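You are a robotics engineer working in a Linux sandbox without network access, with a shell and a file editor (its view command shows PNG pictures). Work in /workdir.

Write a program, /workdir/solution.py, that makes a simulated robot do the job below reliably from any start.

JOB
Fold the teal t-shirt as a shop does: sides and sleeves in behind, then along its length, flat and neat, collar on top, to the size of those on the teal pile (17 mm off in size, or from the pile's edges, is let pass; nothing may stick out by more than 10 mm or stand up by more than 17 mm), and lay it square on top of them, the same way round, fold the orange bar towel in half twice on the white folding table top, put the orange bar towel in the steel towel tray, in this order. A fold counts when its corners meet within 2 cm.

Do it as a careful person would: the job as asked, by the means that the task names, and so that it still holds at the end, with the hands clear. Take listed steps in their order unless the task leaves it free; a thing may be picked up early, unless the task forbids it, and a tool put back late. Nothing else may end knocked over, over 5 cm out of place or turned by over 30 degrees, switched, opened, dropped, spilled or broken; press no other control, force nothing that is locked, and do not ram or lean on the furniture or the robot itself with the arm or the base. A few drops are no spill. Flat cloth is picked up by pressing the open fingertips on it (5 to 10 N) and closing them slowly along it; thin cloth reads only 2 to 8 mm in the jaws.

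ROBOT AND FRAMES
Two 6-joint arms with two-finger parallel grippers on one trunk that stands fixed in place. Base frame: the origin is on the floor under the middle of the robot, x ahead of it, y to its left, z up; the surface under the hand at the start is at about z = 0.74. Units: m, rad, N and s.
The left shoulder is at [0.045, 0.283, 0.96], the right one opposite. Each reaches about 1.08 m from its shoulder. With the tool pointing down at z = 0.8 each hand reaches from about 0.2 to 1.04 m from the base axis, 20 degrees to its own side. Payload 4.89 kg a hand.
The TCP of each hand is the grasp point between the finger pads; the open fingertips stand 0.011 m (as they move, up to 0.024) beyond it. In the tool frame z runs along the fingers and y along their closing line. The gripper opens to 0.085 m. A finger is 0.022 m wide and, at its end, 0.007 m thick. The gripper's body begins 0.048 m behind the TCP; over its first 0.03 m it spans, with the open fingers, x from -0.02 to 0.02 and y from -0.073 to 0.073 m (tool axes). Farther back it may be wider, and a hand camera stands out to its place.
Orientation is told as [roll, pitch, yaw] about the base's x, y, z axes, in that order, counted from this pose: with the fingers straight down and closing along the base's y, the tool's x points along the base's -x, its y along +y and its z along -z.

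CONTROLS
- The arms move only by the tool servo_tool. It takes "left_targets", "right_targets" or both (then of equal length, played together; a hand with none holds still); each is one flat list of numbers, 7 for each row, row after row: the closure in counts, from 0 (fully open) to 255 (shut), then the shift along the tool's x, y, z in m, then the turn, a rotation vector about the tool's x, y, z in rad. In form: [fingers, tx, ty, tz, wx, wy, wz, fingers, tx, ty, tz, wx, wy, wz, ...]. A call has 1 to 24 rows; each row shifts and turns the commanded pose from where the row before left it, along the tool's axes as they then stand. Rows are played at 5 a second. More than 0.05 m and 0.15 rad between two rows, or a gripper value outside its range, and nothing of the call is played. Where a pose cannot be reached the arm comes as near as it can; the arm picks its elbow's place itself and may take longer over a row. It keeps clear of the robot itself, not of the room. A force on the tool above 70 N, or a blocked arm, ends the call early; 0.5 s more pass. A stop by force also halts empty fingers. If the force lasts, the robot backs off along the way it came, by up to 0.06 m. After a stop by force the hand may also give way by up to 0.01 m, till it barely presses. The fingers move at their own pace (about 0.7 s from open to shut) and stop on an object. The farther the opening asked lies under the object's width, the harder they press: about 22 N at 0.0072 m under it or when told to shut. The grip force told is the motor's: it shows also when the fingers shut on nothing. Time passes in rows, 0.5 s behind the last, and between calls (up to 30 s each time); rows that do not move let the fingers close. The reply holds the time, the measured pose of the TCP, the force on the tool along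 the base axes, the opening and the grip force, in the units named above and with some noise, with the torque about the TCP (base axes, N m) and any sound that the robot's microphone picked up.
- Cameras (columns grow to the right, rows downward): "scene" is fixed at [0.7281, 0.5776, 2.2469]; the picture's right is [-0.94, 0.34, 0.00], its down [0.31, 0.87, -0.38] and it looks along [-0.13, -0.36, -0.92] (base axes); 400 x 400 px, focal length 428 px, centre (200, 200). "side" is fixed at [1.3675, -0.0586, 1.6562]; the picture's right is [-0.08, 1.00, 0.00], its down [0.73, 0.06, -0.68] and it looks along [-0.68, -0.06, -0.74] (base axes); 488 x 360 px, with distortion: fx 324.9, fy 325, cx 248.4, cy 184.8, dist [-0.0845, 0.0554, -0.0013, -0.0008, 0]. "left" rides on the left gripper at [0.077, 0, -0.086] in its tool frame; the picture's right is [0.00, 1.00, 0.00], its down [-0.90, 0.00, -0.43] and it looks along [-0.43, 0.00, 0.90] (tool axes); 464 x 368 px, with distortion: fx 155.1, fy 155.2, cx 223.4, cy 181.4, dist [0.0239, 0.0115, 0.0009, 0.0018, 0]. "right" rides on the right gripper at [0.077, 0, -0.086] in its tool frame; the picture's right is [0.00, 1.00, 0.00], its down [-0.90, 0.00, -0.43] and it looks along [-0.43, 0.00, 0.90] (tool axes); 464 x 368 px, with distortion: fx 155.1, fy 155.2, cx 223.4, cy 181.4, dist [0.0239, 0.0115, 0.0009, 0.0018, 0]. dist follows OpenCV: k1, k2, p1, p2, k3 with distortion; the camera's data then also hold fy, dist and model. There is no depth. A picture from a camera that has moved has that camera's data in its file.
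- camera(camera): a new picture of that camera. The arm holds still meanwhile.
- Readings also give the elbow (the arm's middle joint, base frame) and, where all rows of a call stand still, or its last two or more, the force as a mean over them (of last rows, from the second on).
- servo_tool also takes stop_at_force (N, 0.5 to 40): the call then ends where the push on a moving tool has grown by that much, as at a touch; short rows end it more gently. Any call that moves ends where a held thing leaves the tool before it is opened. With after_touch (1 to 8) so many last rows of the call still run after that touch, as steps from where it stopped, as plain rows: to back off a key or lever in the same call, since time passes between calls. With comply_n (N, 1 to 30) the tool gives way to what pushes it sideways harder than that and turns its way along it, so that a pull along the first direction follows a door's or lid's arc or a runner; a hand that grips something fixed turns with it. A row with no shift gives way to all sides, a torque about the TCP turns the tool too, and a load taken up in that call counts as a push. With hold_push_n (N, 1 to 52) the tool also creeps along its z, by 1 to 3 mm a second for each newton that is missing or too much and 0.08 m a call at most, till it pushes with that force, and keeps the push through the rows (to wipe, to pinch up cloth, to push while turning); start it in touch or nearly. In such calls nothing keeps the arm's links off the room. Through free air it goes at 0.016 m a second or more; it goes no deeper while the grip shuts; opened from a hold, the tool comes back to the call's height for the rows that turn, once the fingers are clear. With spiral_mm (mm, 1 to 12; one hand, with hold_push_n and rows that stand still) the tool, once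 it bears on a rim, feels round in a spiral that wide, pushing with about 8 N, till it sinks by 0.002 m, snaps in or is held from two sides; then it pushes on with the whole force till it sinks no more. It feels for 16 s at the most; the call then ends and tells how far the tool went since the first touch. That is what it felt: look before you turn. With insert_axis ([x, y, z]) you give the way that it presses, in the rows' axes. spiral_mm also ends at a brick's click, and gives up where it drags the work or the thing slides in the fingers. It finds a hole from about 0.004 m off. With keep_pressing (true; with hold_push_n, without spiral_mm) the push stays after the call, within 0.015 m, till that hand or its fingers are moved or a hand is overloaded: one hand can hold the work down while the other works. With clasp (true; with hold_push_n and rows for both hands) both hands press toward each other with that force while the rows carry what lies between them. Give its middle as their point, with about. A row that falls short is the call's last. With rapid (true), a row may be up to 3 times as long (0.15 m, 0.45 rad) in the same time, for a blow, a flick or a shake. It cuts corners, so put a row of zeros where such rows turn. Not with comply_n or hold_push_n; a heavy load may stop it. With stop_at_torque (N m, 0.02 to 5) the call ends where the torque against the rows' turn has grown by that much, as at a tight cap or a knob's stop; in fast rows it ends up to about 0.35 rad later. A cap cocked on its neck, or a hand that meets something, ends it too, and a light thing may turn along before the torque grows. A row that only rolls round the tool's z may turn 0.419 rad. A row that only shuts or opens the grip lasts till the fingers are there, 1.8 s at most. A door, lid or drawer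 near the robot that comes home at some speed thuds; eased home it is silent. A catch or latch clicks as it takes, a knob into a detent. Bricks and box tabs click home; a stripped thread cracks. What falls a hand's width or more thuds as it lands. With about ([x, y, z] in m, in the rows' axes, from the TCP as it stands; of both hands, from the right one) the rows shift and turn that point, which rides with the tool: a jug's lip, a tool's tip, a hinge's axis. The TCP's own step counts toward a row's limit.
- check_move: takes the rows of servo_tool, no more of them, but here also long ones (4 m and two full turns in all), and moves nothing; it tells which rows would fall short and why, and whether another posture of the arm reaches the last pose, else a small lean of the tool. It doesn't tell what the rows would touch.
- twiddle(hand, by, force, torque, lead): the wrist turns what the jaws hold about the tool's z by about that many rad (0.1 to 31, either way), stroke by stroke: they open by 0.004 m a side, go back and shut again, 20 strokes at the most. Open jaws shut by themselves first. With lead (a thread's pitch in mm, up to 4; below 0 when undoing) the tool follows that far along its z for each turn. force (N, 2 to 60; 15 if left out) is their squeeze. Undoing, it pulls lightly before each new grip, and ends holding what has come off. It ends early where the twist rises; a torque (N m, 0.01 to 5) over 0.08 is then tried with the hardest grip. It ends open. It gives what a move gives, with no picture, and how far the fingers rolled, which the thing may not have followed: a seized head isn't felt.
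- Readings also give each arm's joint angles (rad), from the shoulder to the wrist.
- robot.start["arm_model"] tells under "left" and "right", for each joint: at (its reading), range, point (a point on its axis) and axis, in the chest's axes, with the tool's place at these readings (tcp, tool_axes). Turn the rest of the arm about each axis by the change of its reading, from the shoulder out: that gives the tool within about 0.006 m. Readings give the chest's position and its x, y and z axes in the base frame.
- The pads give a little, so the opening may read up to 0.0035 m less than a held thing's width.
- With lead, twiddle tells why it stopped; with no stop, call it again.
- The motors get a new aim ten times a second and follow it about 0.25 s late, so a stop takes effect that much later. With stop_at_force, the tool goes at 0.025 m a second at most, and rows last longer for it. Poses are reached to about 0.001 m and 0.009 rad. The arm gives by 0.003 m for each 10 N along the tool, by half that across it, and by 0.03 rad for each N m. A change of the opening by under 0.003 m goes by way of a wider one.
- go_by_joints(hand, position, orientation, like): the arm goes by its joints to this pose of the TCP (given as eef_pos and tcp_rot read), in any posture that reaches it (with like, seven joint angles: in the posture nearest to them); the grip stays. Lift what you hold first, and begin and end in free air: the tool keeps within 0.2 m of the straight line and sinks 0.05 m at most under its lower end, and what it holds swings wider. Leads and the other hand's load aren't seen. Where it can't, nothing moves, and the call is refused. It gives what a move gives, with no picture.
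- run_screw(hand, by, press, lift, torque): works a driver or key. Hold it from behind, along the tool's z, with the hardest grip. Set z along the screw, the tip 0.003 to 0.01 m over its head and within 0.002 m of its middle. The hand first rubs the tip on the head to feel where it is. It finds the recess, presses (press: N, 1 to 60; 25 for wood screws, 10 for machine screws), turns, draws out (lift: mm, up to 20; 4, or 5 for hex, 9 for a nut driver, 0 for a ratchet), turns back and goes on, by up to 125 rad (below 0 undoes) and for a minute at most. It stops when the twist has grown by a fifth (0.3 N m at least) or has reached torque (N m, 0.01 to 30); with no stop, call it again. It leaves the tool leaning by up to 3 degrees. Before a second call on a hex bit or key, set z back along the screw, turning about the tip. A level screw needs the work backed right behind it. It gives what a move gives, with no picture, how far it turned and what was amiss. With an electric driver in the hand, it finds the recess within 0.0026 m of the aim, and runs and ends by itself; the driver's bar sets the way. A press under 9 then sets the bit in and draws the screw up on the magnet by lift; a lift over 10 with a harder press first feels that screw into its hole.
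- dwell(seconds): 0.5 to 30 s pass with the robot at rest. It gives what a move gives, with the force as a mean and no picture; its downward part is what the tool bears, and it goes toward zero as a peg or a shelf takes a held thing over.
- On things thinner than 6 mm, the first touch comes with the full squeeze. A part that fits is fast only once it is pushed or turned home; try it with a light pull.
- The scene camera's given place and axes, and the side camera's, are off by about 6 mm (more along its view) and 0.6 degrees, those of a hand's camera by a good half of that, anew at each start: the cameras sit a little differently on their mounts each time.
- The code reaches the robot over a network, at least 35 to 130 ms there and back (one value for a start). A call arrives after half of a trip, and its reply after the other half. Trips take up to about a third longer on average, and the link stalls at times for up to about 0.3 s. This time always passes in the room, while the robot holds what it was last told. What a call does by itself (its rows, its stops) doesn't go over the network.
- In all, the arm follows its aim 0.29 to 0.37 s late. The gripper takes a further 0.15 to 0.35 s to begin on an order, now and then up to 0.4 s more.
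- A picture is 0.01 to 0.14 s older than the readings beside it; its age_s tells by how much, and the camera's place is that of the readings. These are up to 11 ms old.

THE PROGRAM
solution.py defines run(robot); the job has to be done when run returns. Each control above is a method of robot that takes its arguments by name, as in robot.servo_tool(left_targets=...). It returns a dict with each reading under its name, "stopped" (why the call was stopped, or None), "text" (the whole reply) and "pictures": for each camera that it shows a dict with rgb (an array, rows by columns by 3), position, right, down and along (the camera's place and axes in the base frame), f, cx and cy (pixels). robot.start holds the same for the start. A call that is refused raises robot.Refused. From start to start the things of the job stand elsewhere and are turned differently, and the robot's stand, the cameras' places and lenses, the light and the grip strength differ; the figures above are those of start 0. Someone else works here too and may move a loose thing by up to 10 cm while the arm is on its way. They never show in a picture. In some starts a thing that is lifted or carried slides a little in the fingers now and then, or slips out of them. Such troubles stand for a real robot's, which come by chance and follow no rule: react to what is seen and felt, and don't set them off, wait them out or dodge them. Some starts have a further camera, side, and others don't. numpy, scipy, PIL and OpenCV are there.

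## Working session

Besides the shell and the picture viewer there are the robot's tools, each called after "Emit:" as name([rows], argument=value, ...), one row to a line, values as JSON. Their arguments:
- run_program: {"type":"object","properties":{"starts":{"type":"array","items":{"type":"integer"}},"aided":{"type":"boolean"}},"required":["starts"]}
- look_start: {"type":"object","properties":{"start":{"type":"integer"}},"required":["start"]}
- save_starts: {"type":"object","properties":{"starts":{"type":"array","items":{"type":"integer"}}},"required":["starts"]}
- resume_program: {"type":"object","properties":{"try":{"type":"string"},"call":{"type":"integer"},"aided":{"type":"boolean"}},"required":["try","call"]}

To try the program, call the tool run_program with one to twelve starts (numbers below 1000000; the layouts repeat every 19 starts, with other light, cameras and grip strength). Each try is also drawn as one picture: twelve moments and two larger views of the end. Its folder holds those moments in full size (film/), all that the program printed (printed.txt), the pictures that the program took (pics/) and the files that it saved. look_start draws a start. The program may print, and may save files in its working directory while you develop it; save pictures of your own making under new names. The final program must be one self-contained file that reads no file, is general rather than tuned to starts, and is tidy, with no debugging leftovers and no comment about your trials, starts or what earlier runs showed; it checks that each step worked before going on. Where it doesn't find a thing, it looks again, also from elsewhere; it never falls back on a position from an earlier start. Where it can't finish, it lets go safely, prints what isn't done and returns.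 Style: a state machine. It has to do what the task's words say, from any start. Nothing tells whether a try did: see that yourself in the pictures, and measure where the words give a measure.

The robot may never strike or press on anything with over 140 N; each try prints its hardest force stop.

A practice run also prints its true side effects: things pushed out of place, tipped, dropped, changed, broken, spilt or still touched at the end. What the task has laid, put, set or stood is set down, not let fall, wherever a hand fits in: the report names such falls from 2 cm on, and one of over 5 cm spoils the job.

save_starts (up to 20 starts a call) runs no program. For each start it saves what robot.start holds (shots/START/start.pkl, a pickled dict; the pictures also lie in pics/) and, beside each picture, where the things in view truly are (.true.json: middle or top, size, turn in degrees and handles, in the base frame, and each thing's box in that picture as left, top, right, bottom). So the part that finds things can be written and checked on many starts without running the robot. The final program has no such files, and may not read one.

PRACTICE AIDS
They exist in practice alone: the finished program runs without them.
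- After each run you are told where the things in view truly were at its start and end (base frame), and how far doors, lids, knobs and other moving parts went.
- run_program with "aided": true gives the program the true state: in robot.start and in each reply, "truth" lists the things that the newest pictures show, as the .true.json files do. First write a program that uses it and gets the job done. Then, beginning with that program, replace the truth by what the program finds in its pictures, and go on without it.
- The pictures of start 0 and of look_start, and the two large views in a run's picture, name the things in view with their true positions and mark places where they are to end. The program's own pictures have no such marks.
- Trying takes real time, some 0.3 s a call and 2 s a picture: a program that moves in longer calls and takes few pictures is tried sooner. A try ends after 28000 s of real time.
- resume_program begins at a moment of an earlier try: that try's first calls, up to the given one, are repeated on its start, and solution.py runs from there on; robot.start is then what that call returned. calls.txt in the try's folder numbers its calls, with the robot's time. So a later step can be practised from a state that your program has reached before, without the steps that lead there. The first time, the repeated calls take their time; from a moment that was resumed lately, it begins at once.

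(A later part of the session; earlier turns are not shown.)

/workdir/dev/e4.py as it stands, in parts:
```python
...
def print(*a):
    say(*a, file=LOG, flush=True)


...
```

```bash
cd /workdir; grep -n "HALF_TOWEL_BITE" dev/job.py; wc -l dev/motion.py dev/vision.py dev/job.py; cat dev/dryall.sh; cat dev/build.py
```

```text
232:HALF_TOWEL_BITE = Bite(0.05, 0.003, 5, 0.002, 0.006)
544:        self.approach(spots, HALF_TOWEL_BITE.opening, way)
545:        self.fingers.pinch([near], HALF_TOWEL_BITE)
  278 dev/motion.py
  209 dev/vision.py
  607 dev/job.py
 1094 total
#!/bin/bash
# dry-runs solution.py for two lists of starts in parallel
for k in 0 1; do (d=/tmp/dry$k; mkdir -p $d; cd $d; ln -sfn /workdir/dev dev; ln -sfn /workdir/shots shots; cp /workdir/solution.py .; OMP_NUM_THREADS=1 OPENBLAS_NUM_THREADS=1 python dev/dry.py "($1)[$k::2]" > out.txt 2>&1) & done; wait; cat /tmp/dry0/out.txt /tmp/dry1/out.txt
import sys,pickle
# usage: build.py exp.py "{start:variant,...}"
V=eval(sys.argv[2])
K={pickle.load(open(f'shots/{s}/start.pkl','rb'))['left_eef_pos'][0]:v for s,v in V.items()}
assert len(K)==len(V)
open('solution.py','w').write(''.join(open(f).read() for f in ['dev/motion.py','dev/vision.py','dev/job.py','dev/log.py',sys.argv[1]])+'\n\nVARIANTS = %r\n'%K)
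print(list(V))
```

```bash
cd /workdir; cat dev/job.py
```

```text
class Eyes:
    """Looks at the table with the hand cameras."""

    def __init__(self, arms):
        self.arms, self.overviews, self.last_cloth = arms, 0, None

    def overview(self):
        """The whole table, each time from other places."""
        x = (0.65, 0.57, 0.72)[self.overviews % 3]
        self.overviews += 1
        pictures = []
        for y in (0.45, 0.15):
            self.arms.go({hand: [pose((x, y * SIDE[hand]), 1.18, -SIDE[hand] * np.pi / 2, OPEN)] for hand in HANDS})
            pictures += [self.arms.picture(hand) for hand in HANDS]
        self.arms.park()
        return TopView(pictures, (0.65, 0), np.array([0.47, 0.82]), 0.755, 0.004)

    def views(self, centre, z, height, half=0.34, pixel=0.001):
        """Two views with the hand turned by half a turn between them, so that the camera's mounting error cancels."""
        hand, views = hand_for(centre), []
        self.arms.park([other(hand)])
        for yaw in sorted((-np.pi / 2, np.pi / 2), key=lambda yaw: abs(yaw - self.arms.at[hand][YAW])):
            goal = pose(centre + direction(yaw) * (0.077 - 0.13 * height), z + height - 0.11, yaw, OPEN)
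            while goal[0] > 0.5 and posture(hand, goal[None, :3], tool_axes(goal[None]))[1] < 0.02:
                goal[0] -= 0.01
            self.arms.go({hand: [self.arms.raised(hand), goal]})
            views.append(TopView([self.arms.picture(hand)], centre, half, z, pixel))
        return views

    def cloth(self, centre, colour, z, height, apart=None):
        """The outline of the cloth near centre, leaving out what lies in the polygon apart."""
        for _ in range(3):
            blobs = [min(view.blobs(colour, apart), key=lambda blob: np.linalg.norm(blob.centre - centre), default=None)
                     for view in self.views(centre, z, height)]
            if not all(blobs):
                break
            centre = np.mean([blob.centre for blob in blobs], axis=0)
            if all(blob.whole for blob in blobs):
                points = np.vstack([blob.points[::3] - blob.centre + centre for blob in blobs])
                self.last_cloth = points, colour, apart
                return points
            height = min(height + 0.12, 0.56)
        raise Trouble(f"the {colour} cloth is not in view")

    def cloth_shift(self, hands):
        """How far the edges that the hands now see lie from the outline of the cloth that was looked at last."""
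        points, colour, apart = self.last_cloth
        view = TopView([self.arms.picture(hand) for hand in hands], points.mean(0), 0.4, TABLE + 0.005, 0.002)
        edge = [point for blob in view.blobs(colour, apart) for point in blob.edge]
        return np.percentile(cKDTree(points).query(edge)[0], 70) if edge else np.inf

    def pile(self, near):
        one, two = (view.fit_pile(near.headings(6)) for view in self.views(near.origin, PILE_TOP - 0.01, 0.29, 0.27, 0.002))
        if not (one and two and one.agrees(two, 0.025)):
            raise Trouble("the pile is not in view")
        return one.halfway(two)

    def tray(self, near):
        one, two = (view.find_tray(near.headings(3)) for view in self.views(near.origin, RIM_TOP - 0.005, 0.3, 0.27, 0.002))
        if not (one and two and one.agrees(two, 0.025)):
            raise Trouble("the tray is not in view")
        return one.halfway(two)

    def glance_at_pile(self, hand, near):
        """The pile as seen past the shirt that hangs from the hand, from its fold end and its sides."""
        blobs = TopView([self.arms.picture(hand)], near.origin, 0.27, PILE_TOP - 0.01, 0.002, blind=50).blobs("teal")
        edge = largest(blobs).edge if blobs else []
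        if len(edge) < 60:
            return None
        local = near.to_local(edge)
        fit = Fit(edge, 1.04 * PILE_SHAPE, near.angle, near.point(local[:, 0].min() + PILE_SIZE[0] / 2, local[:, 1].mean()))
        return fit if fit.typical < 0.005 else None

    def glance_at_tray(self, hand, near):
        return TopView([self.arms.picture(hand)], near.origin, 0.27, RIM_TOP - 0.005, 0.002).find_tray(near.headings(3))


class Bite(NamedTuple):
    """How to pinch: the opening, the cloth's thickness under the fingers, the push, and what the jaws should then read."""
    opening: float
    thickness: float
    push: float
    least: float
    most: float

    def holds(self, width):
        return self.least <= width <= self.most


def along_path(spots, way, path):
    """Goals for shut hands, from their spots through a path of (shift along way, height over the table[, lean toward way])."""
    def goal(xy, yaw, shift, z, lean=0.0):
        return pose(xy + shift * way, TABLE + z, yaw, 0, lean * way)

    return {hand: [goal(*spot, *stop) for stop in path] for hand, spot in spots.items()}


def drape(hang, lean):
    """The path that lays down cloth hanging so far from its crease.

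    Its two ends are first trailed over the table, so that they meet; the more the wrists lean, the flatter the crease lies.
    """
    path = [(-0.085, hang + 0.032), (-0.05, hang - 0.012), (0.02, hang - 0.022), (hang - 0.037, 0.04), (hang - 0.007, 0.03)]
    return [(shift, z, lean) for shift, z in path]


class Fingers:
    """What the hands do with cloth."""

    def __init__(self, arms):
        self.arms, self.taken, self.way = arms, {}, None

    def hover(self, spots, opening, way, lean=0.0):
        """Brings the open hands over their spots, each a point and a yaw; way points from the cloth's bulk to them."""
        self.taken, self.way = spots, way
        self.arms.go({hand: [self.arms.raised(hand), pose(xy, HOVER, yaw, opening, lean * way),
                             pose(xy, TABLE + 0.03, yaw, opening, lean * way, firm=1)] for hand, (xy, yaw) in spots.items()})

    def lower(self, hands, z):
        self.arms.go({hand: [self.arms.changed(hand, (z - self.arms.at[hand][2]) * UP)] for hand in hands}, step=0.011)

    def rub(self, openings, push, drift):
        """Moves the fingertips slowly along the cloth to new openings; the hand drifts by that share of a finger's way."""
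        rows = {}
        for hand, opening in openings.items():
            start = self.arms.at[hand][WIDTH]
            widths = [start] * 2 + list(np.linspace(start, opening, 7)) + [opening]
            shifts = [drift * (start - width) / 2 + (0.0004 * (row % 2), 0) for row, width in enumerate(widths)]
            rows[hand] = [self.arms.at[hand]] + [self.arms.changed(hand, np.append(shift, 0), width)
                                                 for shift, width in zip(shifts, widths)]
        self.arms.play(rows, hold_push_n=push)

    def set_openings(self, *openings):
        self.arms.play({hand: [self.arms.at[hand]] + [self.arms.changed(hand, width=row[hand]) for row in openings]
                        for hand in openings[0]})

    def shut(self, hands, bite):
        """Shuts the fingers; those that stop on loose cloth before they squeeze it bite again."""
        self.set_openings(dict.fromkeys(hands, 0))
        for _ in range(2):
            loose = [hand for hand in hands if self.arms.squeeze(hand) < 14 or self.arms.width(hand) > bite.most]
            if loose:
                self.set_openings({hand: self.arms.width(hand) + 0.004 for hand in loose}, dict.fromkeys(loose, 0))

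    def pinch(self, hands, bite, drift=0.0):
        """Pinches up the cloth; a hand that gets too little tries wider, one that gets a wad spreads it and tries narrower."""
        above, drift = {hand: self.arms.at[hand].copy() for hand in hands}, drift * self.way
        for _ in range(3):
            self.lower(hands, TABLE + bite.thickness)
            self.rub(dict.fromkeys(hands, 0.016), bite.push, drift)
            self.shut(hands, bite)
            hands = [hand for hand in hands if not bite.holds(self.arms.width(hand))]
            if not hands:
                return
            wads = [hand for hand in hands if self.arms.width(hand) > bite.most]
            self.set_openings(dict.fromkeys(hands, 0.016))
            if wads:
                self.rub({hand: above[hand][WIDTH] + 0.008 for hand in wads}, bite.push / 2, drift)
            for hand in hands:
                above[hand][WIDTH] += -0.006 if hand in wads else 0.008
            self.arms.go({hand: [self.arms.changed(hand, 0.004 * UP), self.arms.changed(hand, 0.025 * UP), above[hand]]
                          for hand in hands})
        raise Trouble("the fingers get no good hold of the cloth")

    def carry(self, goals, step=0.033, most_lean=0.9):
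        """Moves with cloth in the hands and makes sure that it is still there."""
        self.arms.go(goals, step, most_lean)
        if any(self.arms.width(hand) < 0.001 for hand in goals):
            raise Trouble("the cloth slipped out")

    def let_go(self, hands, width, drift=(0, 0)):
        self.set_openings(dict.fromkeys(hands, width))
        goals = {}
        for hand in hands:
            out = np.append(drift, 0) - 0.035 * tool_axes(self.arms.at[hand])[:, 2]
            clear = self.arms.changed(hand, out)
            goals[hand] = [clear, pose(clear, clear[2] + 0.06, clear[YAW], width)]
        self.arms.go(goals, step=0.025)

    def put_back(self):
        """Lays what hangs from the hands back on the table, trailing behind them, and lets go."""
        hands, goals = [hand for hand in HANDS if self.arms.at[hand][WIDTH] < 0.02], {}
        for hand in hands:
            (xy, yaw), here = self.taken[hand], self.arms.at[hand]
            drop = here[2] - TABLE - 0.03
            if drop > 0.1 or (drop > 0.02 and np.linalg.norm(here[:2] - xy) < 0.15):
                goals[hand] = [pose(xy - drop / 2 * self.way, here[2], yaw, 0), pose(xy + drop / 2 * self.way, TABLE + 0.03, yaw, 0)]
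        if goals:
            with suppress(Trouble):
                self.arms.go(goals, 0.033)
        if hands:
            self.let_go(hands, 0.025)

    def share_out(self, points, way, path):
        """Gives each hand the point that suits the two arms best, and from there the path of (shift along way, height)."""
        yaw, options = closing_yaw(way), []
        for hands in (HANDS, HANDS[::-1]):
            spots = {hand: (xy, yaw) for hand, xy in zip(hands, points)}
            goals = along_path(spots, way, path)
            down = Plan(self.arms.at, {hand: [pose(xy, HOVER, yaw, 0), pose(xy, TABLE, yaw, 0, firm=1)]
                                       for hand, xy in zip(hands, points)})
            travel = sum(np.linalg.norm(xy - self.arms.at[hand][:2]) for hand, xy in zip(hands, points))
            options.append((down.cost + Plan(down.end(), goals, 0.033).cost + 1e-3 * travel, spots, goals))
        return min(options, key=lambda option: option[0])[1:]

    def pat(self, hand, points, yaw, z):
        """Presses the open fingertips down to the height z at each point in turn; between them they rise clear of any ridge."""
        z -= OPEN_TIP_RISE
        self.arms.go({hand: [self.arms.raised(hand), pose(points[0], HOVER, yaw, OPEN)]})
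        self.arms.go({hand: [pose(xy, z + above, yaw, OPEN, firm=1) for xy in points
                             for above in (0.08, 0.08, 0.04, 0.012, 0.003, 0, 0, 0.035, 0.08, 0.08)]})


SIDE_GRIPS = (0.04, 0.385)
FIRST_CREASE = (0.084, 0.083)
FIRST_LIFT = 0.105
STRIP_WIDTH = 0.165
WAIST = 0.211
WAIST_GRIPS = (0.045, -0.055)
EARLY = 0.08
PRE_TURN = 14.5
MOST_LEAN = 0.95
FOOT = -0.079
TRAIL = [(0.255, -0.04), (0.245, 0.016), (0.155, 0.028)]
TAUT = 0.042
SIDE_BITE = Bite(0.038, 0.002, 6, 0.0024, 0.007)
WAIST_BITE = Bite(0.048, 0.005, 6, 0.0045, 0.0105)
PACKET_BITE = Bite(0.056, 0.012, 4, 0.0045, 0.014)
TOWEL_BITE = Bite(0.045, 0.002, 6, 0.0012, 0.005)
HALF_TOWEL_BITE = Bite(0.05, 0.003, 5, 0.002, 0.006)
RIDGE_BITE = Bite(0.05, 0.003, 5, 0.003, 0.0075)
QUARTER_TOWEL_BITE = Bite(0.038, 0.007, 4, 0.003, 0.0075)
PATS = [(0.013, -0.03), (0.013, -0.01), (0.013, 0.01), (0.013, 0.03), (0.038, 0.023), (0.038, 0), (0.038, -0.023),
        (0.07, -0.03), (0.07, 0.03), (0.095, 0), (0.115, 0.03), (0.115, -0.03),
        (0.14, 0), (0.16, -0.03), (0.16, 0.03), (0.19, 0.03), (0.19, -0.03)]
MOST_VISITS = 9
MOST_RECOVERIES = 4
SHIRT_SLACK = 0.017
CORNER_SLACK = 0.02


def waist_spots(shirt, along, near):
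    """Each hand's point and yaw on a line across the shirt."""
    side = SIDE[near] * np.sign(shirt.across[1])
    return {hand: (shirt.point(along, side * across), closing_yaw(shirt.along, -SIDE[hand] * np.pi / 2))
            for hand, across in zip((near, other(near)), WAIST_GRIPS)}


def corners_meet(towel):
    """Whether the outline is no larger than a quarter of the towel with its corners meeting."""
    return (np.ptp(towel.local, axis=0) - TOWEL_SIZE / 2).max() < CORNER_SLACK


class Slope:
    """The line down which the hanging shirt is laid on the pile, collar end first.

    Where the far hand cannot reach its foot, that hand lets go early; if that is not enough, the slope ends short
    and the near hand draws the shirt on.
    """

    def __init__(self, pile, near):
        self.pile, self.near = pile, near
        for miss in np.arange(0, 0.25, 0.01):
            self.early, self.short = min(miss, EARLY), max(0, miss - EARLY)
            poses = self.poses(self.early, self.short)
            if Plan(poses, {hand: [poses[hand]] * 4 for hand in HANDS}, most_lean=MOST_LEAN).shortfall() < 0.002:
                return
        raise Trouble("the pile is out of reach")

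    @staticmethod
    def height(back):
        return 0.035 + max(back / 4, 1.025 * back - 0.0155)

    def poses(self, back, short, height=None):
        """Both hands, so far back from the foot of a slope that ends so far short; on the slope, or so high over the pile."""
        foot = waist_spots(self.pile, FOOT, self.near)[self.near][0]
        across = self.pile.to_local(foot)[1]
        grip = Place(foot - short * unit(foot - self.pile.origin), self.pile.angle + PRE_TURN * short * across)
        z = PILE_TOP + (height or self.height(back))
        spots = waist_spots(Place(grip.point(0, -across), grip.angle), back, self.near)
        return {hand: pose(xy, z, yaw, 0) for hand, (xy, yaw) in spots.items()}

    def descent(self):
        """The goals of both hands: they trail the shirt's two ends over the pile's edge, so that these meet, and draw it taut."""
        last, hang = max(self.early, 0.02), WAIST - WAIST_BITE.opening / 2
        path = [(back, hang - sag) for back, sag in TRAIL]
        path += [(last + 0.055, None), (last, self.height(last) + TAUT), (last, None), (self.early, None)]
        stops = [self.poses(back, self.short, height) for back, height in path]
        return {hand: [stop[hand] for stop in stops] for hand in HANDS}


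class State(Enum):
    FIND_THINGS = auto()
    INSPECT_SHIRT = auto()
    FOLD_FIRST_SIDE = auto()
    FOLD_SECOND_SIDE = auto()
    LIFT_STRIP = auto()
    LIFT_PACKET = auto()
    LAY_SHIRT = auto()
    INSPECT_STACK = auto()
    PAT_STACK = auto()
    INSPECT_TOWEL = auto()
    SLIDE_TOWEL = auto()
< truncated lines 306-325 >
..."folds": "the towel is not folded twice",
                       "tray": "the towel is not in the tray"}

    def work(self):
        state, visits = State.FIND_THINGS, Counter()
        while state is not State.DONE and visits[state] < (MOST_RECOVERIES if state is State.RECOVER else MOST_VISITS):
            visits[state] += 1
            try:
                state = getattr(self, state.name.lower())()
            except (Trouble, self.refused) as trouble:
                print(f"{state.name}: {trouble}")
                state = State.RECOVER
        for step in (self.fingers.put_back, self.arms.park):
            with suppress(Trouble, self.refused):
                step()
        print("Not done: " + "; ".join(self.undone.values()) if self.undone else "Done.")

    def recover(self):
        self.fingers.put_back()
        self.arms.park()
        return State.FIND_THINGS

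    def find_things(self):
        """Finds on the whole table what is still needed, and tells where to go on."""
        view = self.eyes.overview()
        self.tray = view.find_tray(np.radians(np.arange(-90, 90, 4)))
        towels = view.blobs("orange")
        if not self.shirt_laid:
            self.pile = view.find_pile(np.radians(np.arange(-90, 90, 9)))
        if not (self.pile and self.tray and towels):
            raise Trouble("the pile, the tray or the towel is not in view")
        self.near = hand_for(self.pile.origin)
        self.far, self.towel_at = other(self.near), largest(towels).centre
        if self.towel_laid and np.linalg.norm(self.towel_at - self.tray.origin) < 0.15:
            return State.INSPECT_TRAY
        if self.towel_begun:
            return self.look(State.INSPECT_TOWEL, self.towel_at, 0.38)
        shirts = [blob for blob in view.blobs("teal", self.round_pile()) if blob.area > 0.02]
        if shirts:
            return self.look(State.INSPECT_SHIRT, largest(shirts).centre, 0.52)
        if not self.shirt_laid:
            raise Trouble("the shirt is not in view")
        return State.INSPECT_STACK

    def look(self, state, centre, height):
        """Goes on to an inspection that looks at centre from that height."""
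        self.look_at, self.look_height = centre, height
        return state

    def round_pile(self):
        return self.pile.to_base(box_shape(PILE_SIZE + 0.035))

    def inspect_shirt(self):
        """Tells from the outline how far the shirt is folded."""
        points = self.eyes.cloth(self.look_at, "teal", TABLE + 0.005, self.look_height, self.round_pile())
        angles = [self.shirt.angle] if self.shirt else np.arange(4) * np.pi / 2
        stages = [(State.FOLD_FIRST_SIDE, 0, shirt_shape(FLAT_SIDE, FLAT_SIDE)),
                  (State.FOLD_SECOND_SIDE, 1, shirt_shape(FOLDED_SIDE, FLAT_SIDE)),
                  (State.FOLD_SECOND_SIDE, -1, shirt_shape(FLAT_SIDE, FOLDED_SIDE)),
                  (State.LIFT_STRIP, 0, shirt_shape(FOLDED_SIDE, FOLDED_SIDE)), (State.LIFT_PACKET, 0, 1.04 * PILE_SHAPE)]
        fits = [best_fit(points, shape, angles) for _, _, shape in stages]
        best = int(np.argmin([fit.error for fit in fits]))
        if fits[best].error > 0.014:
            raise Trouble("the shirt lies in no known shape")
        self.shirt, (state, self.folded_side, _) = fits[best], stages[best]
        return state

    def approach(self, spots, opening, way, lean=0.0):
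        """Goes to the spots and makes sure that the cloth is still there."""
        self.fingers.hover(spots, opening, way, lean)
        if self.eyes.cloth_shift(spots) > 0.014:
            raise Trouble("the cloth is no longer where it was")

    def fold_under(self, points, way, path, bite):
        """Lifts the cloth at two points of the crease till the flap hangs, and lays it down over the flap."""
        self.arms.park()
        spots, goals = self.fingers.share_out(points, way, path)
        self.approach(spots, bite.opening, way)
        self.fingers.pinch(HANDS, bite)
        self.fingers.carry(goals)
        self.fingers.let_go(HANDS, 0.02, 0.01 * way)

    def fold_first_side(self):
        """The lift is so low that the sleeve's tip doubles back and cannot stick out on the other side."""
        side = -np.sign(self.shirt.across @ (self.pile.origin - self.shirt.origin))
        points = [self.shirt.point(along, side * across) for along, across in zip(SIDE_GRIPS, FIRST_CREASE)]
        path = [(-0.02, 0.07), (-0.07, FIRST_LIFT), (FIRST_LIFT - 0.1, 0.035), (FIRST_LIFT - 0.07, 0.03)]
        self.fold_under(points, side * self.shirt.across, path, SIDE_BITE)
        return self.look(State.INSPECT_SHIRT, self.shirt.point(0.22, side * 0.03), 0.42)

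    def fold_second_side(self):
        """Swings the second crease up about the first one, which stays where it is."""
        side, ridge = self.folded_side, SIDE_BITE.opening / 2
        edge = self.shirt.edge(1, side * FOLDED_SIDE[0][1], (0.03, 0.4))
        points = [self.shirt.point(along, edge(along) - side * STRIP_WIDTH) for along in SIDE_GRIPS]
        path = [(STRIP_WIDTH - ridge) * direction(angle) - (STRIP_WIDTH, 0) for angle in np.radians([22, 45, 68, 90])]
        path += [(-ridge - 0.02, 0.033), (-ridge + 0.002, 0.03)]
        self.fold_under(points, -side * self.shirt.across, path, SIDE_BITE)
        return self.look(State.INSPECT_SHIRT, self.shirt.point(0.22, 0), 0.3)

    def aim_at_pile(self):
        self.pile = self.eyes.pile(self.pile)
        self.arms.park()
        if self.pile.along @ self.shirt.along < 0:
            raise Trouble("the shirt lies the other way round than the pile")

    def lift_strip(self):
        """Lifts the shirt by its waist, so that it hangs in half."""
        self.aim_at_pile()
        spots = waist_spots(self.shirt, WAIST, self.near)
        self.approach(spots, WAIST_BITE.opening, -self.shirt.along)
        self.fingers.pinch(HANDS, WAIST_BITE)
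        self.fingers.carry(along_path(spots, self.shirt.along, [(0.15, 0.22), (0.15, 0.29)]))
        return State.LAY_SHIRT

    def lift_packet(self):
        """Takes up a shirt that was put back folded, by its last crease."""
        self.aim_at_pile()
        spots = waist_spots(self.shirt, 0.018 - PILE_SIZE[0] / 2, self.near)
        self.approach(spots, PACKET_BITE.opening, -self.shirt.along)
        self.fingers.pinch(HANDS, PACKET_BITE, drift=-1)
        self.fingers.carry(along_path(spots, self.shirt.along, [(0.02, 0.06), (0.1, 0.29)]))
        return State.LAY_SHIRT

    def lay_shirt(self):
        """Brings the shirt to the pile, makes sure that the pile is still there, and lays the shirt on it."""
        slope, near, far = Slope(self.pile, self.near), self.near, self.far
        early, short = slope.early, slope.short
        top = slope.poses(0.225, short)
        for back in (0, 0.06):
            self.fingers.carry({hand: [top[hand] + pose(back * self.pile.along, 0, 0, 0)] for hand in HANDS})
            seen = self.eyes.glance_at_pile(near, self.pile)
            if seen:
                break
        if not seen:
            raise Trouble("the pile is no longer in view")
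        if not seen.agrees(self.pile, 0.022):
            self.pile = seen
            return State.LAY_SHIRT
        if back:
            self.fingers.carry({hand: [top[hand]] for hand in HANDS})
        self.fingers.carry(slope.descent(), 0.025, MOST_LEAN + 0.05)
        self.shirt_laid, self.patted = True, False
        if early:
            self.fingers.let_go([far], 0.025)
            self.arms.go({far: [self.arms.changed(far, (-0.1, 0.15 * SIDE[far], 0.03))]})
            self.fingers.carry({near: [slope.poses(*at)[near] for at in ((min(early, 0.02), short), (0, short), (0, 0))]}, 0.015)
        self.fingers.let_go([near] if early else HANDS, 0.025, -0.01 * self.pile.along)
        return State.INSPECT_STACK

    def inspect_stack(self):
        """Measures the shirt against the pile's edges."""
        self.stack = self.pile.to_local(self.eyes.cloth(self.pile.origin, "teal", PILE_TOP + 0.012, 0.284))
        low, high = np.percentile(self.stack, (1, 99), axis=0)
        off = np.abs([low + PILE_SIZE / 2, high - PILE_SIZE / 2, high - low - PILE_SIZE]).max()
        if off > 0.06:
            raise Trouble("the shirt does not lie on the pile")
        if not self.patted:
            return State.PAT_STACK
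        self.tick("shirt", off <= SHIRT_SLACK, f"the shirt lies {1000 * off:.0f} mm off the pile's size or edges")
        self.towel_begun = True
        return self.look(State.INSPECT_TOWEL, self.towel_at, 0.38)

    def tick(self, step, good, flaw):
        self.undone[step] = flaw
        if good:
            del self.undone[step]

    def pat_stack(self):
        """Pats the shirt flat, from its last crease to its collar."""
        along, across = self.stack.T
        end = np.percentile(along, 5)
        sides = across[np.abs(along - end - 0.04) < 0.02]
        crease = Place(self.pile.point(end, (sides.min() + sides.max()) / 2), self.pile.angle)
        self.fingers.pat(self.near, crease.to_base(np.array(PATS)), closing_yaw(crease.across), PILE_TOP + 0.005)
        self.patted = True
        return State.INSPECT_STACK

    def inspect_towel(self):
        """Tells from the outline how far the towel is folded."""
        points = self.eyes.cloth(self.look_at, "orange", TABLE + 0.003, self.look_height)
        stages = [(State.FOLD_TOWEL_ONCE, (1, 1)), (State.FOLD_TOWEL_TWICE, (1, 0.5)), (State.LIFT_TOWEL, (0.5, 0.5))]
        fits = [best_fit(points, box_shape(TOWEL_SIZE * share), np.radians([0, 45, 90, -45])) for _, share in stages]
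        best = int(np.argmin([fit.error for fit in fits]))
        self.towel, state = fits[best], stages[best][0]
        if self.towel.error > 0.014:
            raise Trouble("the towel lies in no known shape")
        if state is State.FOLD_TOWEL_ONCE and np.linalg.norm(self.towel.origin - self.folding_place()) > 0.05:
            return State.SLIDE_TOWEL
        if state is State.LIFT_TOWEL:
            self.tick("folds", corners_meet(self.towel), "the towel's corners do not meet")
        return state

    def folding_place(self):
        return np.array([0.63, 0.08 * SIDE[self.far]])

    def slide_towel(self):
        """Draws the flat towel over the table to where both hands reach it."""
        hand, shift = hand_for(self.towel.origin), self.folding_place() - self.towel.origin
        self.approach({hand: (self.towel.origin + 0.105 * unit(shift), closing_yaw(leftward(shift)))}, OPEN, unit(shift))
        self.fingers.lower([hand], TABLE - 0.007)
        self.arms.play({hand: [self.arms.at[hand]] * 6}, hold_push_n=4)
        self.arms.go({hand: [self.arms.changed(hand, np.append(shift, 0))]}, step=0.025, hold_push_n=4)
        return self.look(State.INSPECT_TOWEL, self.folding_place(), 0.38)

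    def fold_towel_once(self):
        way = self.towel.across * np.sign(self.towel.across[1]) * SIDE[self.near]
        path = [(0, 0.08)] + drape(TOWEL_SIZE[1] / 2 - 0.016, lean=0.8)
        self.fold_under([self.towel.point(along, 0) for along in (-0.145, 0.145)], way, path, TOWEL_BITE)
        return self.look(State.INSPECT_TOWEL, self.towel.origin + 0.05 * way, 0.28)

    def fold_towel_twice(self):
        """One hand pinches both layers at the first crease and raises a ridge across the middle, which the other takes."""
        self.arms.park()
        towel, near, far = self.towel, self.near, self.far
        self.crease = way = -towel.along * np.sign(towel.along[0])
        first_crease = towel.across * np.sign(towel.across[1]) * SIDE[near]
        spots = {hand: (towel.origin + first_crease * across, closing_yaw(way, -SIDE[hand] * np.pi / 2))
                 for hand, across in ((near, TOWEL_SIZE[1] / 4 - 0.01), (far, 0.02 - TOWEL_SIZE[1] / 4))}
        self.approach(spots, HALF_TOWEL_BITE.opening, way)
        self.fingers.pinch([near], HALF_TOWEL_BITE)
        self.fingers.carry({near: [self.arms.changed(near, 0.02 * UP)]}, 0.011)
        self.fingers.lower([far], TABLE + 0.012)
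        self.fingers.shut([far], RIDGE_BITE)
        if not RIDGE_BITE.holds(self.arms.width(far)):
            self.fingers.set_openings({far: RIDGE_BITE.opening})
            self.fingers.pinch([far], RIDGE_BITE)
        self.fingers.carry(along_path(spots, way, [(0, 0.06), (0, 0.1)] + drape(TOWEL_SIZE[0] / 2 - 0.016, lean=0.3)))
        self.fingers.let_go(HANDS, 0.025, 0.01 * way)
        return self.look(State.INSPECT_TOWEL, towel.origin + 0.085 * way, 0.25)

    def lift_towel(self):
        """Takes the towel by its last crease, so that it hangs folded."""
        hand, towel = self.near, self.towel
        self.tray = self.eyes.tray(self.tray)
        self.crease = way = towel.along * np.sign(towel.along @ self.crease)
        spots = {hand: (towel.origin + way * (TOWEL_SIZE[0] / 4 - 0.006), closing_yaw(way, SIDE[hand] * np.pi / 2))}
        self.approach(spots, QUARTER_TOWEL_BITE.opening, way, lean=0.1)
        self.fingers.pinch([hand], QUARTER_TOWEL_BITE, drift=-1)
        self.fingers.carry(along_path(spots, -way, [(0.024, 0.045), (0.044, 0.08), (0.084, 0.19)]), 0.025)
        return State.LAY_TOWEL

    def lay_towel(self):
        """Brings the towel to the tray, makes sure that the tray is still there, and lays the towel in, loose end first."""
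        hand, tray = self.near, self.tray
        yaw, turn = self.fingers.taken[hand][1], wrap(tray.angle - self.towel.angle, np.pi)
        if abs(yaw + turn) > 2.3:
            turn -= np.pi * np.sign(turn)
        way = turning(turn) @ self.crease

        def over(shift, z):
            return pose(tray.origin + shift * way, TABLE + z, yaw + turn, 0)

        for shift, z in ((-0.14, 0.19), (-0.03, 0.27)):
            self.fingers.carry({hand: [over(shift, z)]})
            seen = self.eyes.glance_at_tray(hand, tray)
            if seen:
                break
        if not seen:
            raise Trouble("the tray is no longer in view")
        if not seen.agrees(tray, 0.016):
            self.tray = seen
            return State.LAY_TOWEL
        path = [(-0.14, 0.19), (-0.14, 0.145), (-0.08, 0.135), (0.033, 0.04), (0.063, 0.025)]
        self.fingers.carry({hand: [over(shift, z) for shift, z in path]}, 0.025)
        self.towel_laid, self.crease = True, way
        self.fingers.let_go([hand], 0.035)
        return State.INSPECT_TRAY

    def inspect_tray(self):
        """Makes sure that the towel lies inside the rim, still folded."""
        self.tray = tray = self.eyes.tray(self.tray)
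        points = self.eyes.cloth(tray.origin, "orange", TABLE + 0.008, 0.25)
        towel = best_fit(points, box_shape(TOWEL_SIZE / 2), tray.angle + np.radians([0, 45, 90, -45]))
        inside = (np.abs(tray.to_local(points)) < TRAY_RIM / 2).all()
        self.tick("tray", inside, "the towel lies over the tray's rim")
        if not corners_meet(towel):
            self.undone["folds"] = "the towel's corners do not meet"
        return State.DONE


def run(robot):
    Job(robot).work()
```

```bash
cd /workdir; sed -i 's/HALF_TOWEL_BITE = Bite(0.05, 0.003, 5, 0.002, 0.006)/HALF_TOWEL_BITE = Bite(0.05, 0.003, 5, 0.0027, 0.006)/' dev/job.py; python dev/build.py dev/x3.py "{0:{}}"; time bash dev/dryall.sh "list(range(19))" | tail -80; cat dev/motion.py dev/vision.py dev/job.py > solution.py; cp solution.py /tmp/cur.py; cp solution.py dev/final_b.py; python -c "import ast;ast.parse(open('solution.py').read())"; python - <<'E'
import random
random.seed(2712)
for rs in ([2,6,9,10,14,16,18,1,8,13,17,7],[0,3,4,5,11,12,15,2,9,14,6,17]):
    print([random.randrange(2000,50000)*19+r for r in rs])
E
```

```text
[0]
Done.
START 0 calls 110 sim 325 cpu 8
Done.
START 2 calls 107 sim 327 cpu 9
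Done.
START 4 calls 107 sim 323 cpu 8
Done.
START 6 calls 110 sim 327 cpu 9
Done.
START 8 calls 113 sim 335 cpu 9
Done.
START 10 calls 107 sim 321 cpu 9
Done.
START 12 calls 107 sim 322 cpu 8
Done.
START 14 calls 112 sim 336 cpu 9
Done.
START 16 calls 110 sim 327 cpu 9
Done.
START 18 calls 111 sim 323 cpu 9
Done.
START 1 calls 108 sim 324 cpu 8
Done.
START 3 calls 112 sim 335 cpu 9
Done.
START 5 calls 109 sim 327 cpu 8
Done.
START 7 calls 107 sim 321 cpu 8
Done.
START 9 calls 110 sim 325 cpu 8
Done.
START 11 calls 107 sim 326 cpu 9
Done.
START 13 calls 110 sim 328 cpu 9
Done.
START 15 calls 112 sim 336 cpu 9
Done.
START 17 calls 108 sim 331 cpu 9
[384467, 372064, 404690, 219213, 119980, 508475, 621679, 769881, 277104, 635335, 815877, 263043]
[885552, 105339, 533581, 801178, 906596, 247050, 649226, 851677, 851741, 894059, 807734, 874549]
real	1m30.652s
user	2m35.011s
sys	0m9.501s
```

Emit:
run_program(starts=[384467,372064,404690,219213,119980,508475,621679,769881,277104,635335,815877,263043])

```text
start 384467: the program ran to its end; ended at 406 s after 156 calls; force stops 0; side effects: none; picture: runs/027_start384467/film.png
truly, at the start (base frame, m): teal t-shirt middle [0.739, -0.05, 0.742]; orange bar towel middle [0.785, -0.514, 0.741]; white folding table top top [0.67, -0.05, 0.74], turned 90.0 degrees; towel tray top [0.543, 0.374, 0.744], turned 8.0 degrees; folded teal t-shirt middle [0.834, 0.295, 0.771], turned 94.0 degrees; folded teal t-shirt middle [0.832, 0.301, 0.75], turned 92.0 degrees; steel towel tray middle [0.543, 0.374, 0.75], turned 8.0 degrees
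truly, at the end (base frame, m): teal t-shirt middle [0.84, 0.292, 0.792]; orange bar towel middle [0.545, 0.375, 0.749]; white folding table top top [0.67, -0.05, 0.74], turned 90.0 degrees; towel tray top [0.543, 0.374, 0.744], turned 8.0 degrees; steel towel tray middle [0.543, 0.374, 0.75], turned 8.0 degrees
Done.

start 372064: the program ran to its end; ended at 387 s after 156 calls; force stops 0; side effects: none; picture: runs/027_start372064/film.png
truly, at the start (base frame, m): teal t-shirt middle [0.689, 0.05, 0.742]; orange bar towel middle [0.761, -0.377, 0.741]; white folding table top top [0.62, 0.05, 0.74], turned 90.0 degrees; towel tray top [0.437, 0.504, 0.744], turned 108.0 degrees
truly, at the end (base frame, m): teal t-shirt middle [0.78, 0.405, 0.793]; orange bar towel middle [0.441, 0.499, 0.75]; white folding table top top [0.62, 0.05, 0.74], turned 90.0 degrees; towel tray top [0.437, 0.504, 0.744], turned 108.0 degrees; steel towel tray middle [0.437, 0.504, 0.75], turned 108.0 degrees; folded teal t-shirt middle [0.775, 0.404, 0.771], turned 82.0 degrees; folded teal t-shirt middle [0.777, 0.418, 0.75], turned 80.0 degrees
Done.

start 404690: the program ran to its end; ended at 399 s after 159 calls; force stops 0; side effects: none; picture: runs/027_start404690/film.png
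truly, at the start (base frame, m): teal t-shirt middle [0.689, 0.099, 0.742]; orange bar towel middle [0.746, -0.328, 0.741]; white folding table top top [0.62, 0.1, 0.74], turned 90.0 degrees; towel tray top [0.491, 0.531, 0.744], turned -64.0 degrees; folded teal t-shirt middle [0.779, 0.421, 0.771], turned 92.0 degrees; folded teal t-shirt middle [0.779, 0.428, 0.75], turned 90.0 degrees; steel towel tray middle [0.491, 0.531, 0.75], turned -64.0 degrees
truly, at the end (base frame, m): teal t-shirt middle [0.781, 0.42, 0.793]; orange bar towel middle [0.486, 0.531, 0.748]; white folding table top top [0.62, 0.1, 0.74], turned 90.0 degrees; towel tray top [0.491, 0.531, 0.744], turned -64.0 degrees; steel towel tray middle [0.491, 0.531, 0.75], turned -64.0 degrees; folded teal t-shirt middle [0.779, 0.421, 0.771], turned 92.0 degrees
Done.

start 219213: the program ran to its end; ended at 382 s after 159 calls; force stops 0; side effects: none; picture: runs/027_start219213/film.png
truly, at the start (base frame, m): teal t-shirt middle [0.661, -0.05, 0.742]; orange bar towel middle [0.637, 0.411, 0.741]; white folding table top top [0.73, -0.05, 0.74], turned -90.0 degrees; towel tray top [0.906, -0.454, 0.744], turned 64.0 degrees; folded teal t-shirt middle [0.565, -0.38, 0.771], turned -75.0 degrees; folded teal t-shirt middle [0.567, -0.383, 0.75], turned -77.0 degrees
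truly, at the end (base frame, m): teal t-shirt middle [0.559, -0.378, 0.792]; orange bar towel middle [0.899, -0.463, 0.748]; white folding table top top [0.73, -0.05, 0.74], turned -90.0 degrees; towel tray top [0.906, -0.454, 0.744], turned 64.0 degrees; folded teal t-shirt middle [0.565, -0.38, 0.771], turned -75.0 degrees; folded teal t-shirt middle [0.567, -0.383, 0.75], turned -77.0 degrees
Not done: the shirt lies 23 mm off the pile's size or edges

start 119980: the program ran to its end; ended at 378 s after 158 calls; force stops 0; side effects: none; picture: runs/027_start119980/film.png
truly, at the start (base frame, m): teal t-shirt middle [0.739, -0.001, 0.742]; orange bar towel middle [0.775, -0.437, 0.741]; white folding table top top [0.67, 0.0, 0.74], turned 90.0 degrees; towel tray top [0.553, 0.425, 0.744], turned 3.0 degrees; steel towel tray middle [0.553, 0.425, 0.75], turned 3.0 degrees; folded teal t-shirt middle [0.873, 0.297, 0.771], turned 91.0 degrees; folded teal t-shirt middle [0.874, 0.306, 0.75], turned 88.0 degrees
truly, at the end (base frame, m): teal t-shirt middle [0.876, 0.297, 0.793]; orange bar towel middle [0.554, 0.423, 0.748]; white folding table top top [0.67, 0.0, 0.74], turned 90.0 degrees; towel tray top [0.553, 0.425, 0.744], turned 3.0 degrees; steel towel tray middle [0.553, 0.425, 0.75], turned 3.0 degrees
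Done.

start 508475: the program ran to its end; ended at 389 s after 155 calls; force stops 0; side effects: none; picture: runs/027_start508475/film.png
truly, at the start (base frame, m): teal t-shirt middle [0.689, 0.1, 0.742]; orange bar towel middle [0.759, -0.352, 0.741]; white folding table top top [0.62, 0.1, 0.74], turned 90.0 degrees; towel tray top [0.45, 0.551, 0.744], turned 95.0 degrees
truly, at the end (base frame, m): teal t-shirt middle [0.778, 0.474, 0.792]; orange bar towel middle [0.448, 0.548, 0.748]; white folding table top top [0.62, 0.1, 0.74], turned 90.0 degrees; towel tray top [0.45, 0.551, 0.744], turned 95.0 degrees; steel towel tray middle [0.45, 0.551, 0.75], turned 95.0 degrees; folded teal t-shirt middle [0.78, 0.473, 0.771], turned 92.0 degrees; folded teal t-shirt middle [0.78, 0.481, 0.75], turned 90.0 degrees
Done.

start 621679: the program ran to its end; ended at 396 s after 161 calls; force stops 0; side effects: none; picture: runs/027_start621679/film.png
truly, at the start (base frame, m): teal t-shirt middle [0.639, 0.049, 0.742]; orange bar towel middle [0.681, -0.423, 0.741]; white folding table top top [0.57, 0.05, 0.74], turned 90.0 degrees; towel tray top [0.425, 0.44, 0.744], turned 177.0 degrees; folded teal t-shirt middle [0.729, 0.379, 0.771], turned 109.0 degrees; folded teal t-shirt middle [0.726, 0.385, 0.75], turned 107.0 degrees
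truly, at the end (base frame, m): teal t-shirt middle [0.737, 0.377, 0.793]; orange bar towel middle [0.425, 0.435, 0.748]; white folding table top top [0.57, 0.05, 0.74], turned 90.0 degrees; towel tray top [0.425, 0.44, 0.744], turned 177.0 degrees; steel towel tray middle [0.425, 0.44, 0.75], turned 177.0 degrees; folded teal t-shirt middle [0.729, 0.379, 0.771], turned 109.0 degrees; folded teal t-shirt middle [0.726, 0.385, 0.75], turned 107.0 degrees
Done.

start 769881: the program ran to its end; ended at 388 s after 155 calls; force stops 0; side effects: none; picture: runs/027_start769881/film.png
truly, at the start (base frame, m): teal t-shirt middle [0.661, -0.05, 0.742]; orange bar towel middle [0.619, 0.413, 0.741]; white folding table top top [0.73, -0.05, 0.74], turned -90.0 degrees; towel tray top [0.885, -0.49, 0.744], turned 56.0 degrees; folded teal t-shirt middle [0.581, -0.372, 0.771], turned -100.0 degrees; folded teal t-shirt middle [0.577, -0.384, 0.75], turned -103.0 degrees
truly, at the end (base frame, m): teal t-shirt middle [0.573, -0.365, 0.792]; orange bar towel middle [0.883, -0.489, 0.748]; white folding table top top [0.73, -0.05, 0.74], turned -90.0 degrees; towel tray top [0.885, -0.49, 0.744], turned 56.0 degrees; folded teal t-shirt middle [0.581, -0.372, 0.771], turned -100.0 degrees; folded teal t-shirt middle [0.577, -0.384, 0.75], turned -103.0 degrees
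Done.

start 277104: the program ran to its end; ended at 398 s after 161 calls; force stops 0; side effects: none; picture: runs/027_start277104/film.png
truly, at the start (base frame, m): teal t-shirt middle [0.639, 0.0, 0.742]; orange bar towel middle [0.68, -0.456, 0.741]; white folding table top top [0.57, 0.0, 0.74], turned 90.0 degrees; towel tray top [0.426, 0.453, 0.744], turned -144.0 degrees; folded teal t-shirt middle [0.738, 0.384, 0.771], turned 106.0 degrees; folded teal t-shirt middle [0.736, 0.386, 0.75], turned 103.0 degrees
truly, at the end (base frame, m): teal t-shirt middle [0.744, 0.384, 0.792]; orange bar towel middle [0.424, 0.454, 0.747]; white folding table top top [0.57, 0.0, 0.74], turned 90.0 degrees; towel tray top [0.426, 0.453, 0.744], turned -144.0 degrees; steel towel tray middle [0.426, 0.453, 0.75], turned -144.0 degrees; folded teal t-shirt middle [0.738, 0.384, 0.771], turned 106.0 degrees; folded teal t-shirt middle [0.736, 0.386, 0.75], turned 103.0 degrees
Done.

start 635335: the program ran to its end; ended at 401 s after 156 calls; force stops 0; side effects: none; picture: runs/027_start635335/film.png
truly, at the start (base frame, m): teal t-shirt middle [0.689, 0.099, 0.742]; orange bar towel middle [0.769, -0.373, 0.741]; white folding table top top [0.62, 0.1, 0.74], turned 90.0 degrees; towel tray top [0.503, 0.538, 0.744], turned 88.0 degrees; folded teal t-shirt middle [0.76, 0.492, 0.771], turned 90.0 degrees; folded teal t-shirt middle [0.761, 0.501, 0.75], turned 87.0 degrees; steel towel tray middle [0.503, 0.538, 0.75], turned 88.0 degrees
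truly, at the end (base frame, m): teal t-shirt middle [0.758, 0.499, 0.792]; orange bar towel middle [0.502, 0.545, 0.748]; white folding table top top [0.62, 0.1, 0.74], turned 90.0 degrees; towel tray top [0.503, 0.538, 0.744], turned 88.0 degrees; steel towel tray middle [0.503, 0.538, 0.75], turned 88.0 degrees; folded teal t-shirt middle [0.76, 0.492, 0.771], turned 90.0 degrees; folded teal t-shirt middle [0.761, 0.501, 0.75], turned 87.0 degrees
Not done: the shirt lies 22 mm off the pile's size or edges

start 815877: the program ran to its end; ended at 430 s after 162 calls; force stops 0; side effects: none; picture: runs/027_start815877/film.png
truly, at the start (base frame, m): teal t-shirt middle [0.689, -0.001, 0.742]; orange bar towel middle [0.748, -0.466, 0.741]; white folding table top top [0.62, 0.0, 0.74], turned 90.0 degrees; towel tray top [0.506, 0.403, 0.744], turned -175.0 degrees; folded teal t-shirt middle [0.813, 0.322, 0.771], turned 91.0 degrees; steel towel tray middle [0.506, 0.403, 0.75], turned -175.0 degrees; folded teal t-shirt middle [0.814, 0.33, 0.75], turned 88.0 degrees
truly, at the end (base frame, m): teal t-shirt middle [0.821, 0.319, 0.793]; orange bar towel middle [0.506, 0.403, 0.748]; white folding table top top [0.62, 0.0, 0.74], turned 90.0 degrees; towel tray top [0.506, 0.403, 0.744], turned -175.0 degrees; steel towel tray middle [0.506, 0.403, 0.75], turned -175.0 degrees
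Done.

start 263043: the program ran to its end; ended at 378 s after 156 calls; force stops 0; side effects: none; picture: runs/027_start263043/film.png
truly, at the start (base frame, m): teal t-shirt middle [0.661, -0.05, 0.742]; orange bar towel middle [0.634, 0.403, 0.741]; white folding table top top [0.73, -0.05, 0.74], turned -90.0 degrees; towel tray top [0.846, -0.523, 0.744], turned 116.0 degrees; folded teal t-shirt middle [0.549, -0.399, 0.771], turned -81.0 degrees; folded teal t-shirt middle [0.551, -0.402, 0.75], turned -84.0 degrees
truly, at the end (base frame, m): teal t-shirt middle [0.546, -0.402, 0.793]; orange bar towel middle [0.847, -0.524, 0.748]; white folding table top top [0.73, -0.05, 0.74], turned -90.0 degrees; towel tray top [0.846, -0.523, 0.744], turned 116.0 degrees; folded teal t-shirt middle [0.549, -0.399, 0.771], turned -81.0 degrees; folded teal t-shirt middle [0.551, -0.402, 0.75], turned -84.0 degrees
Done.
```

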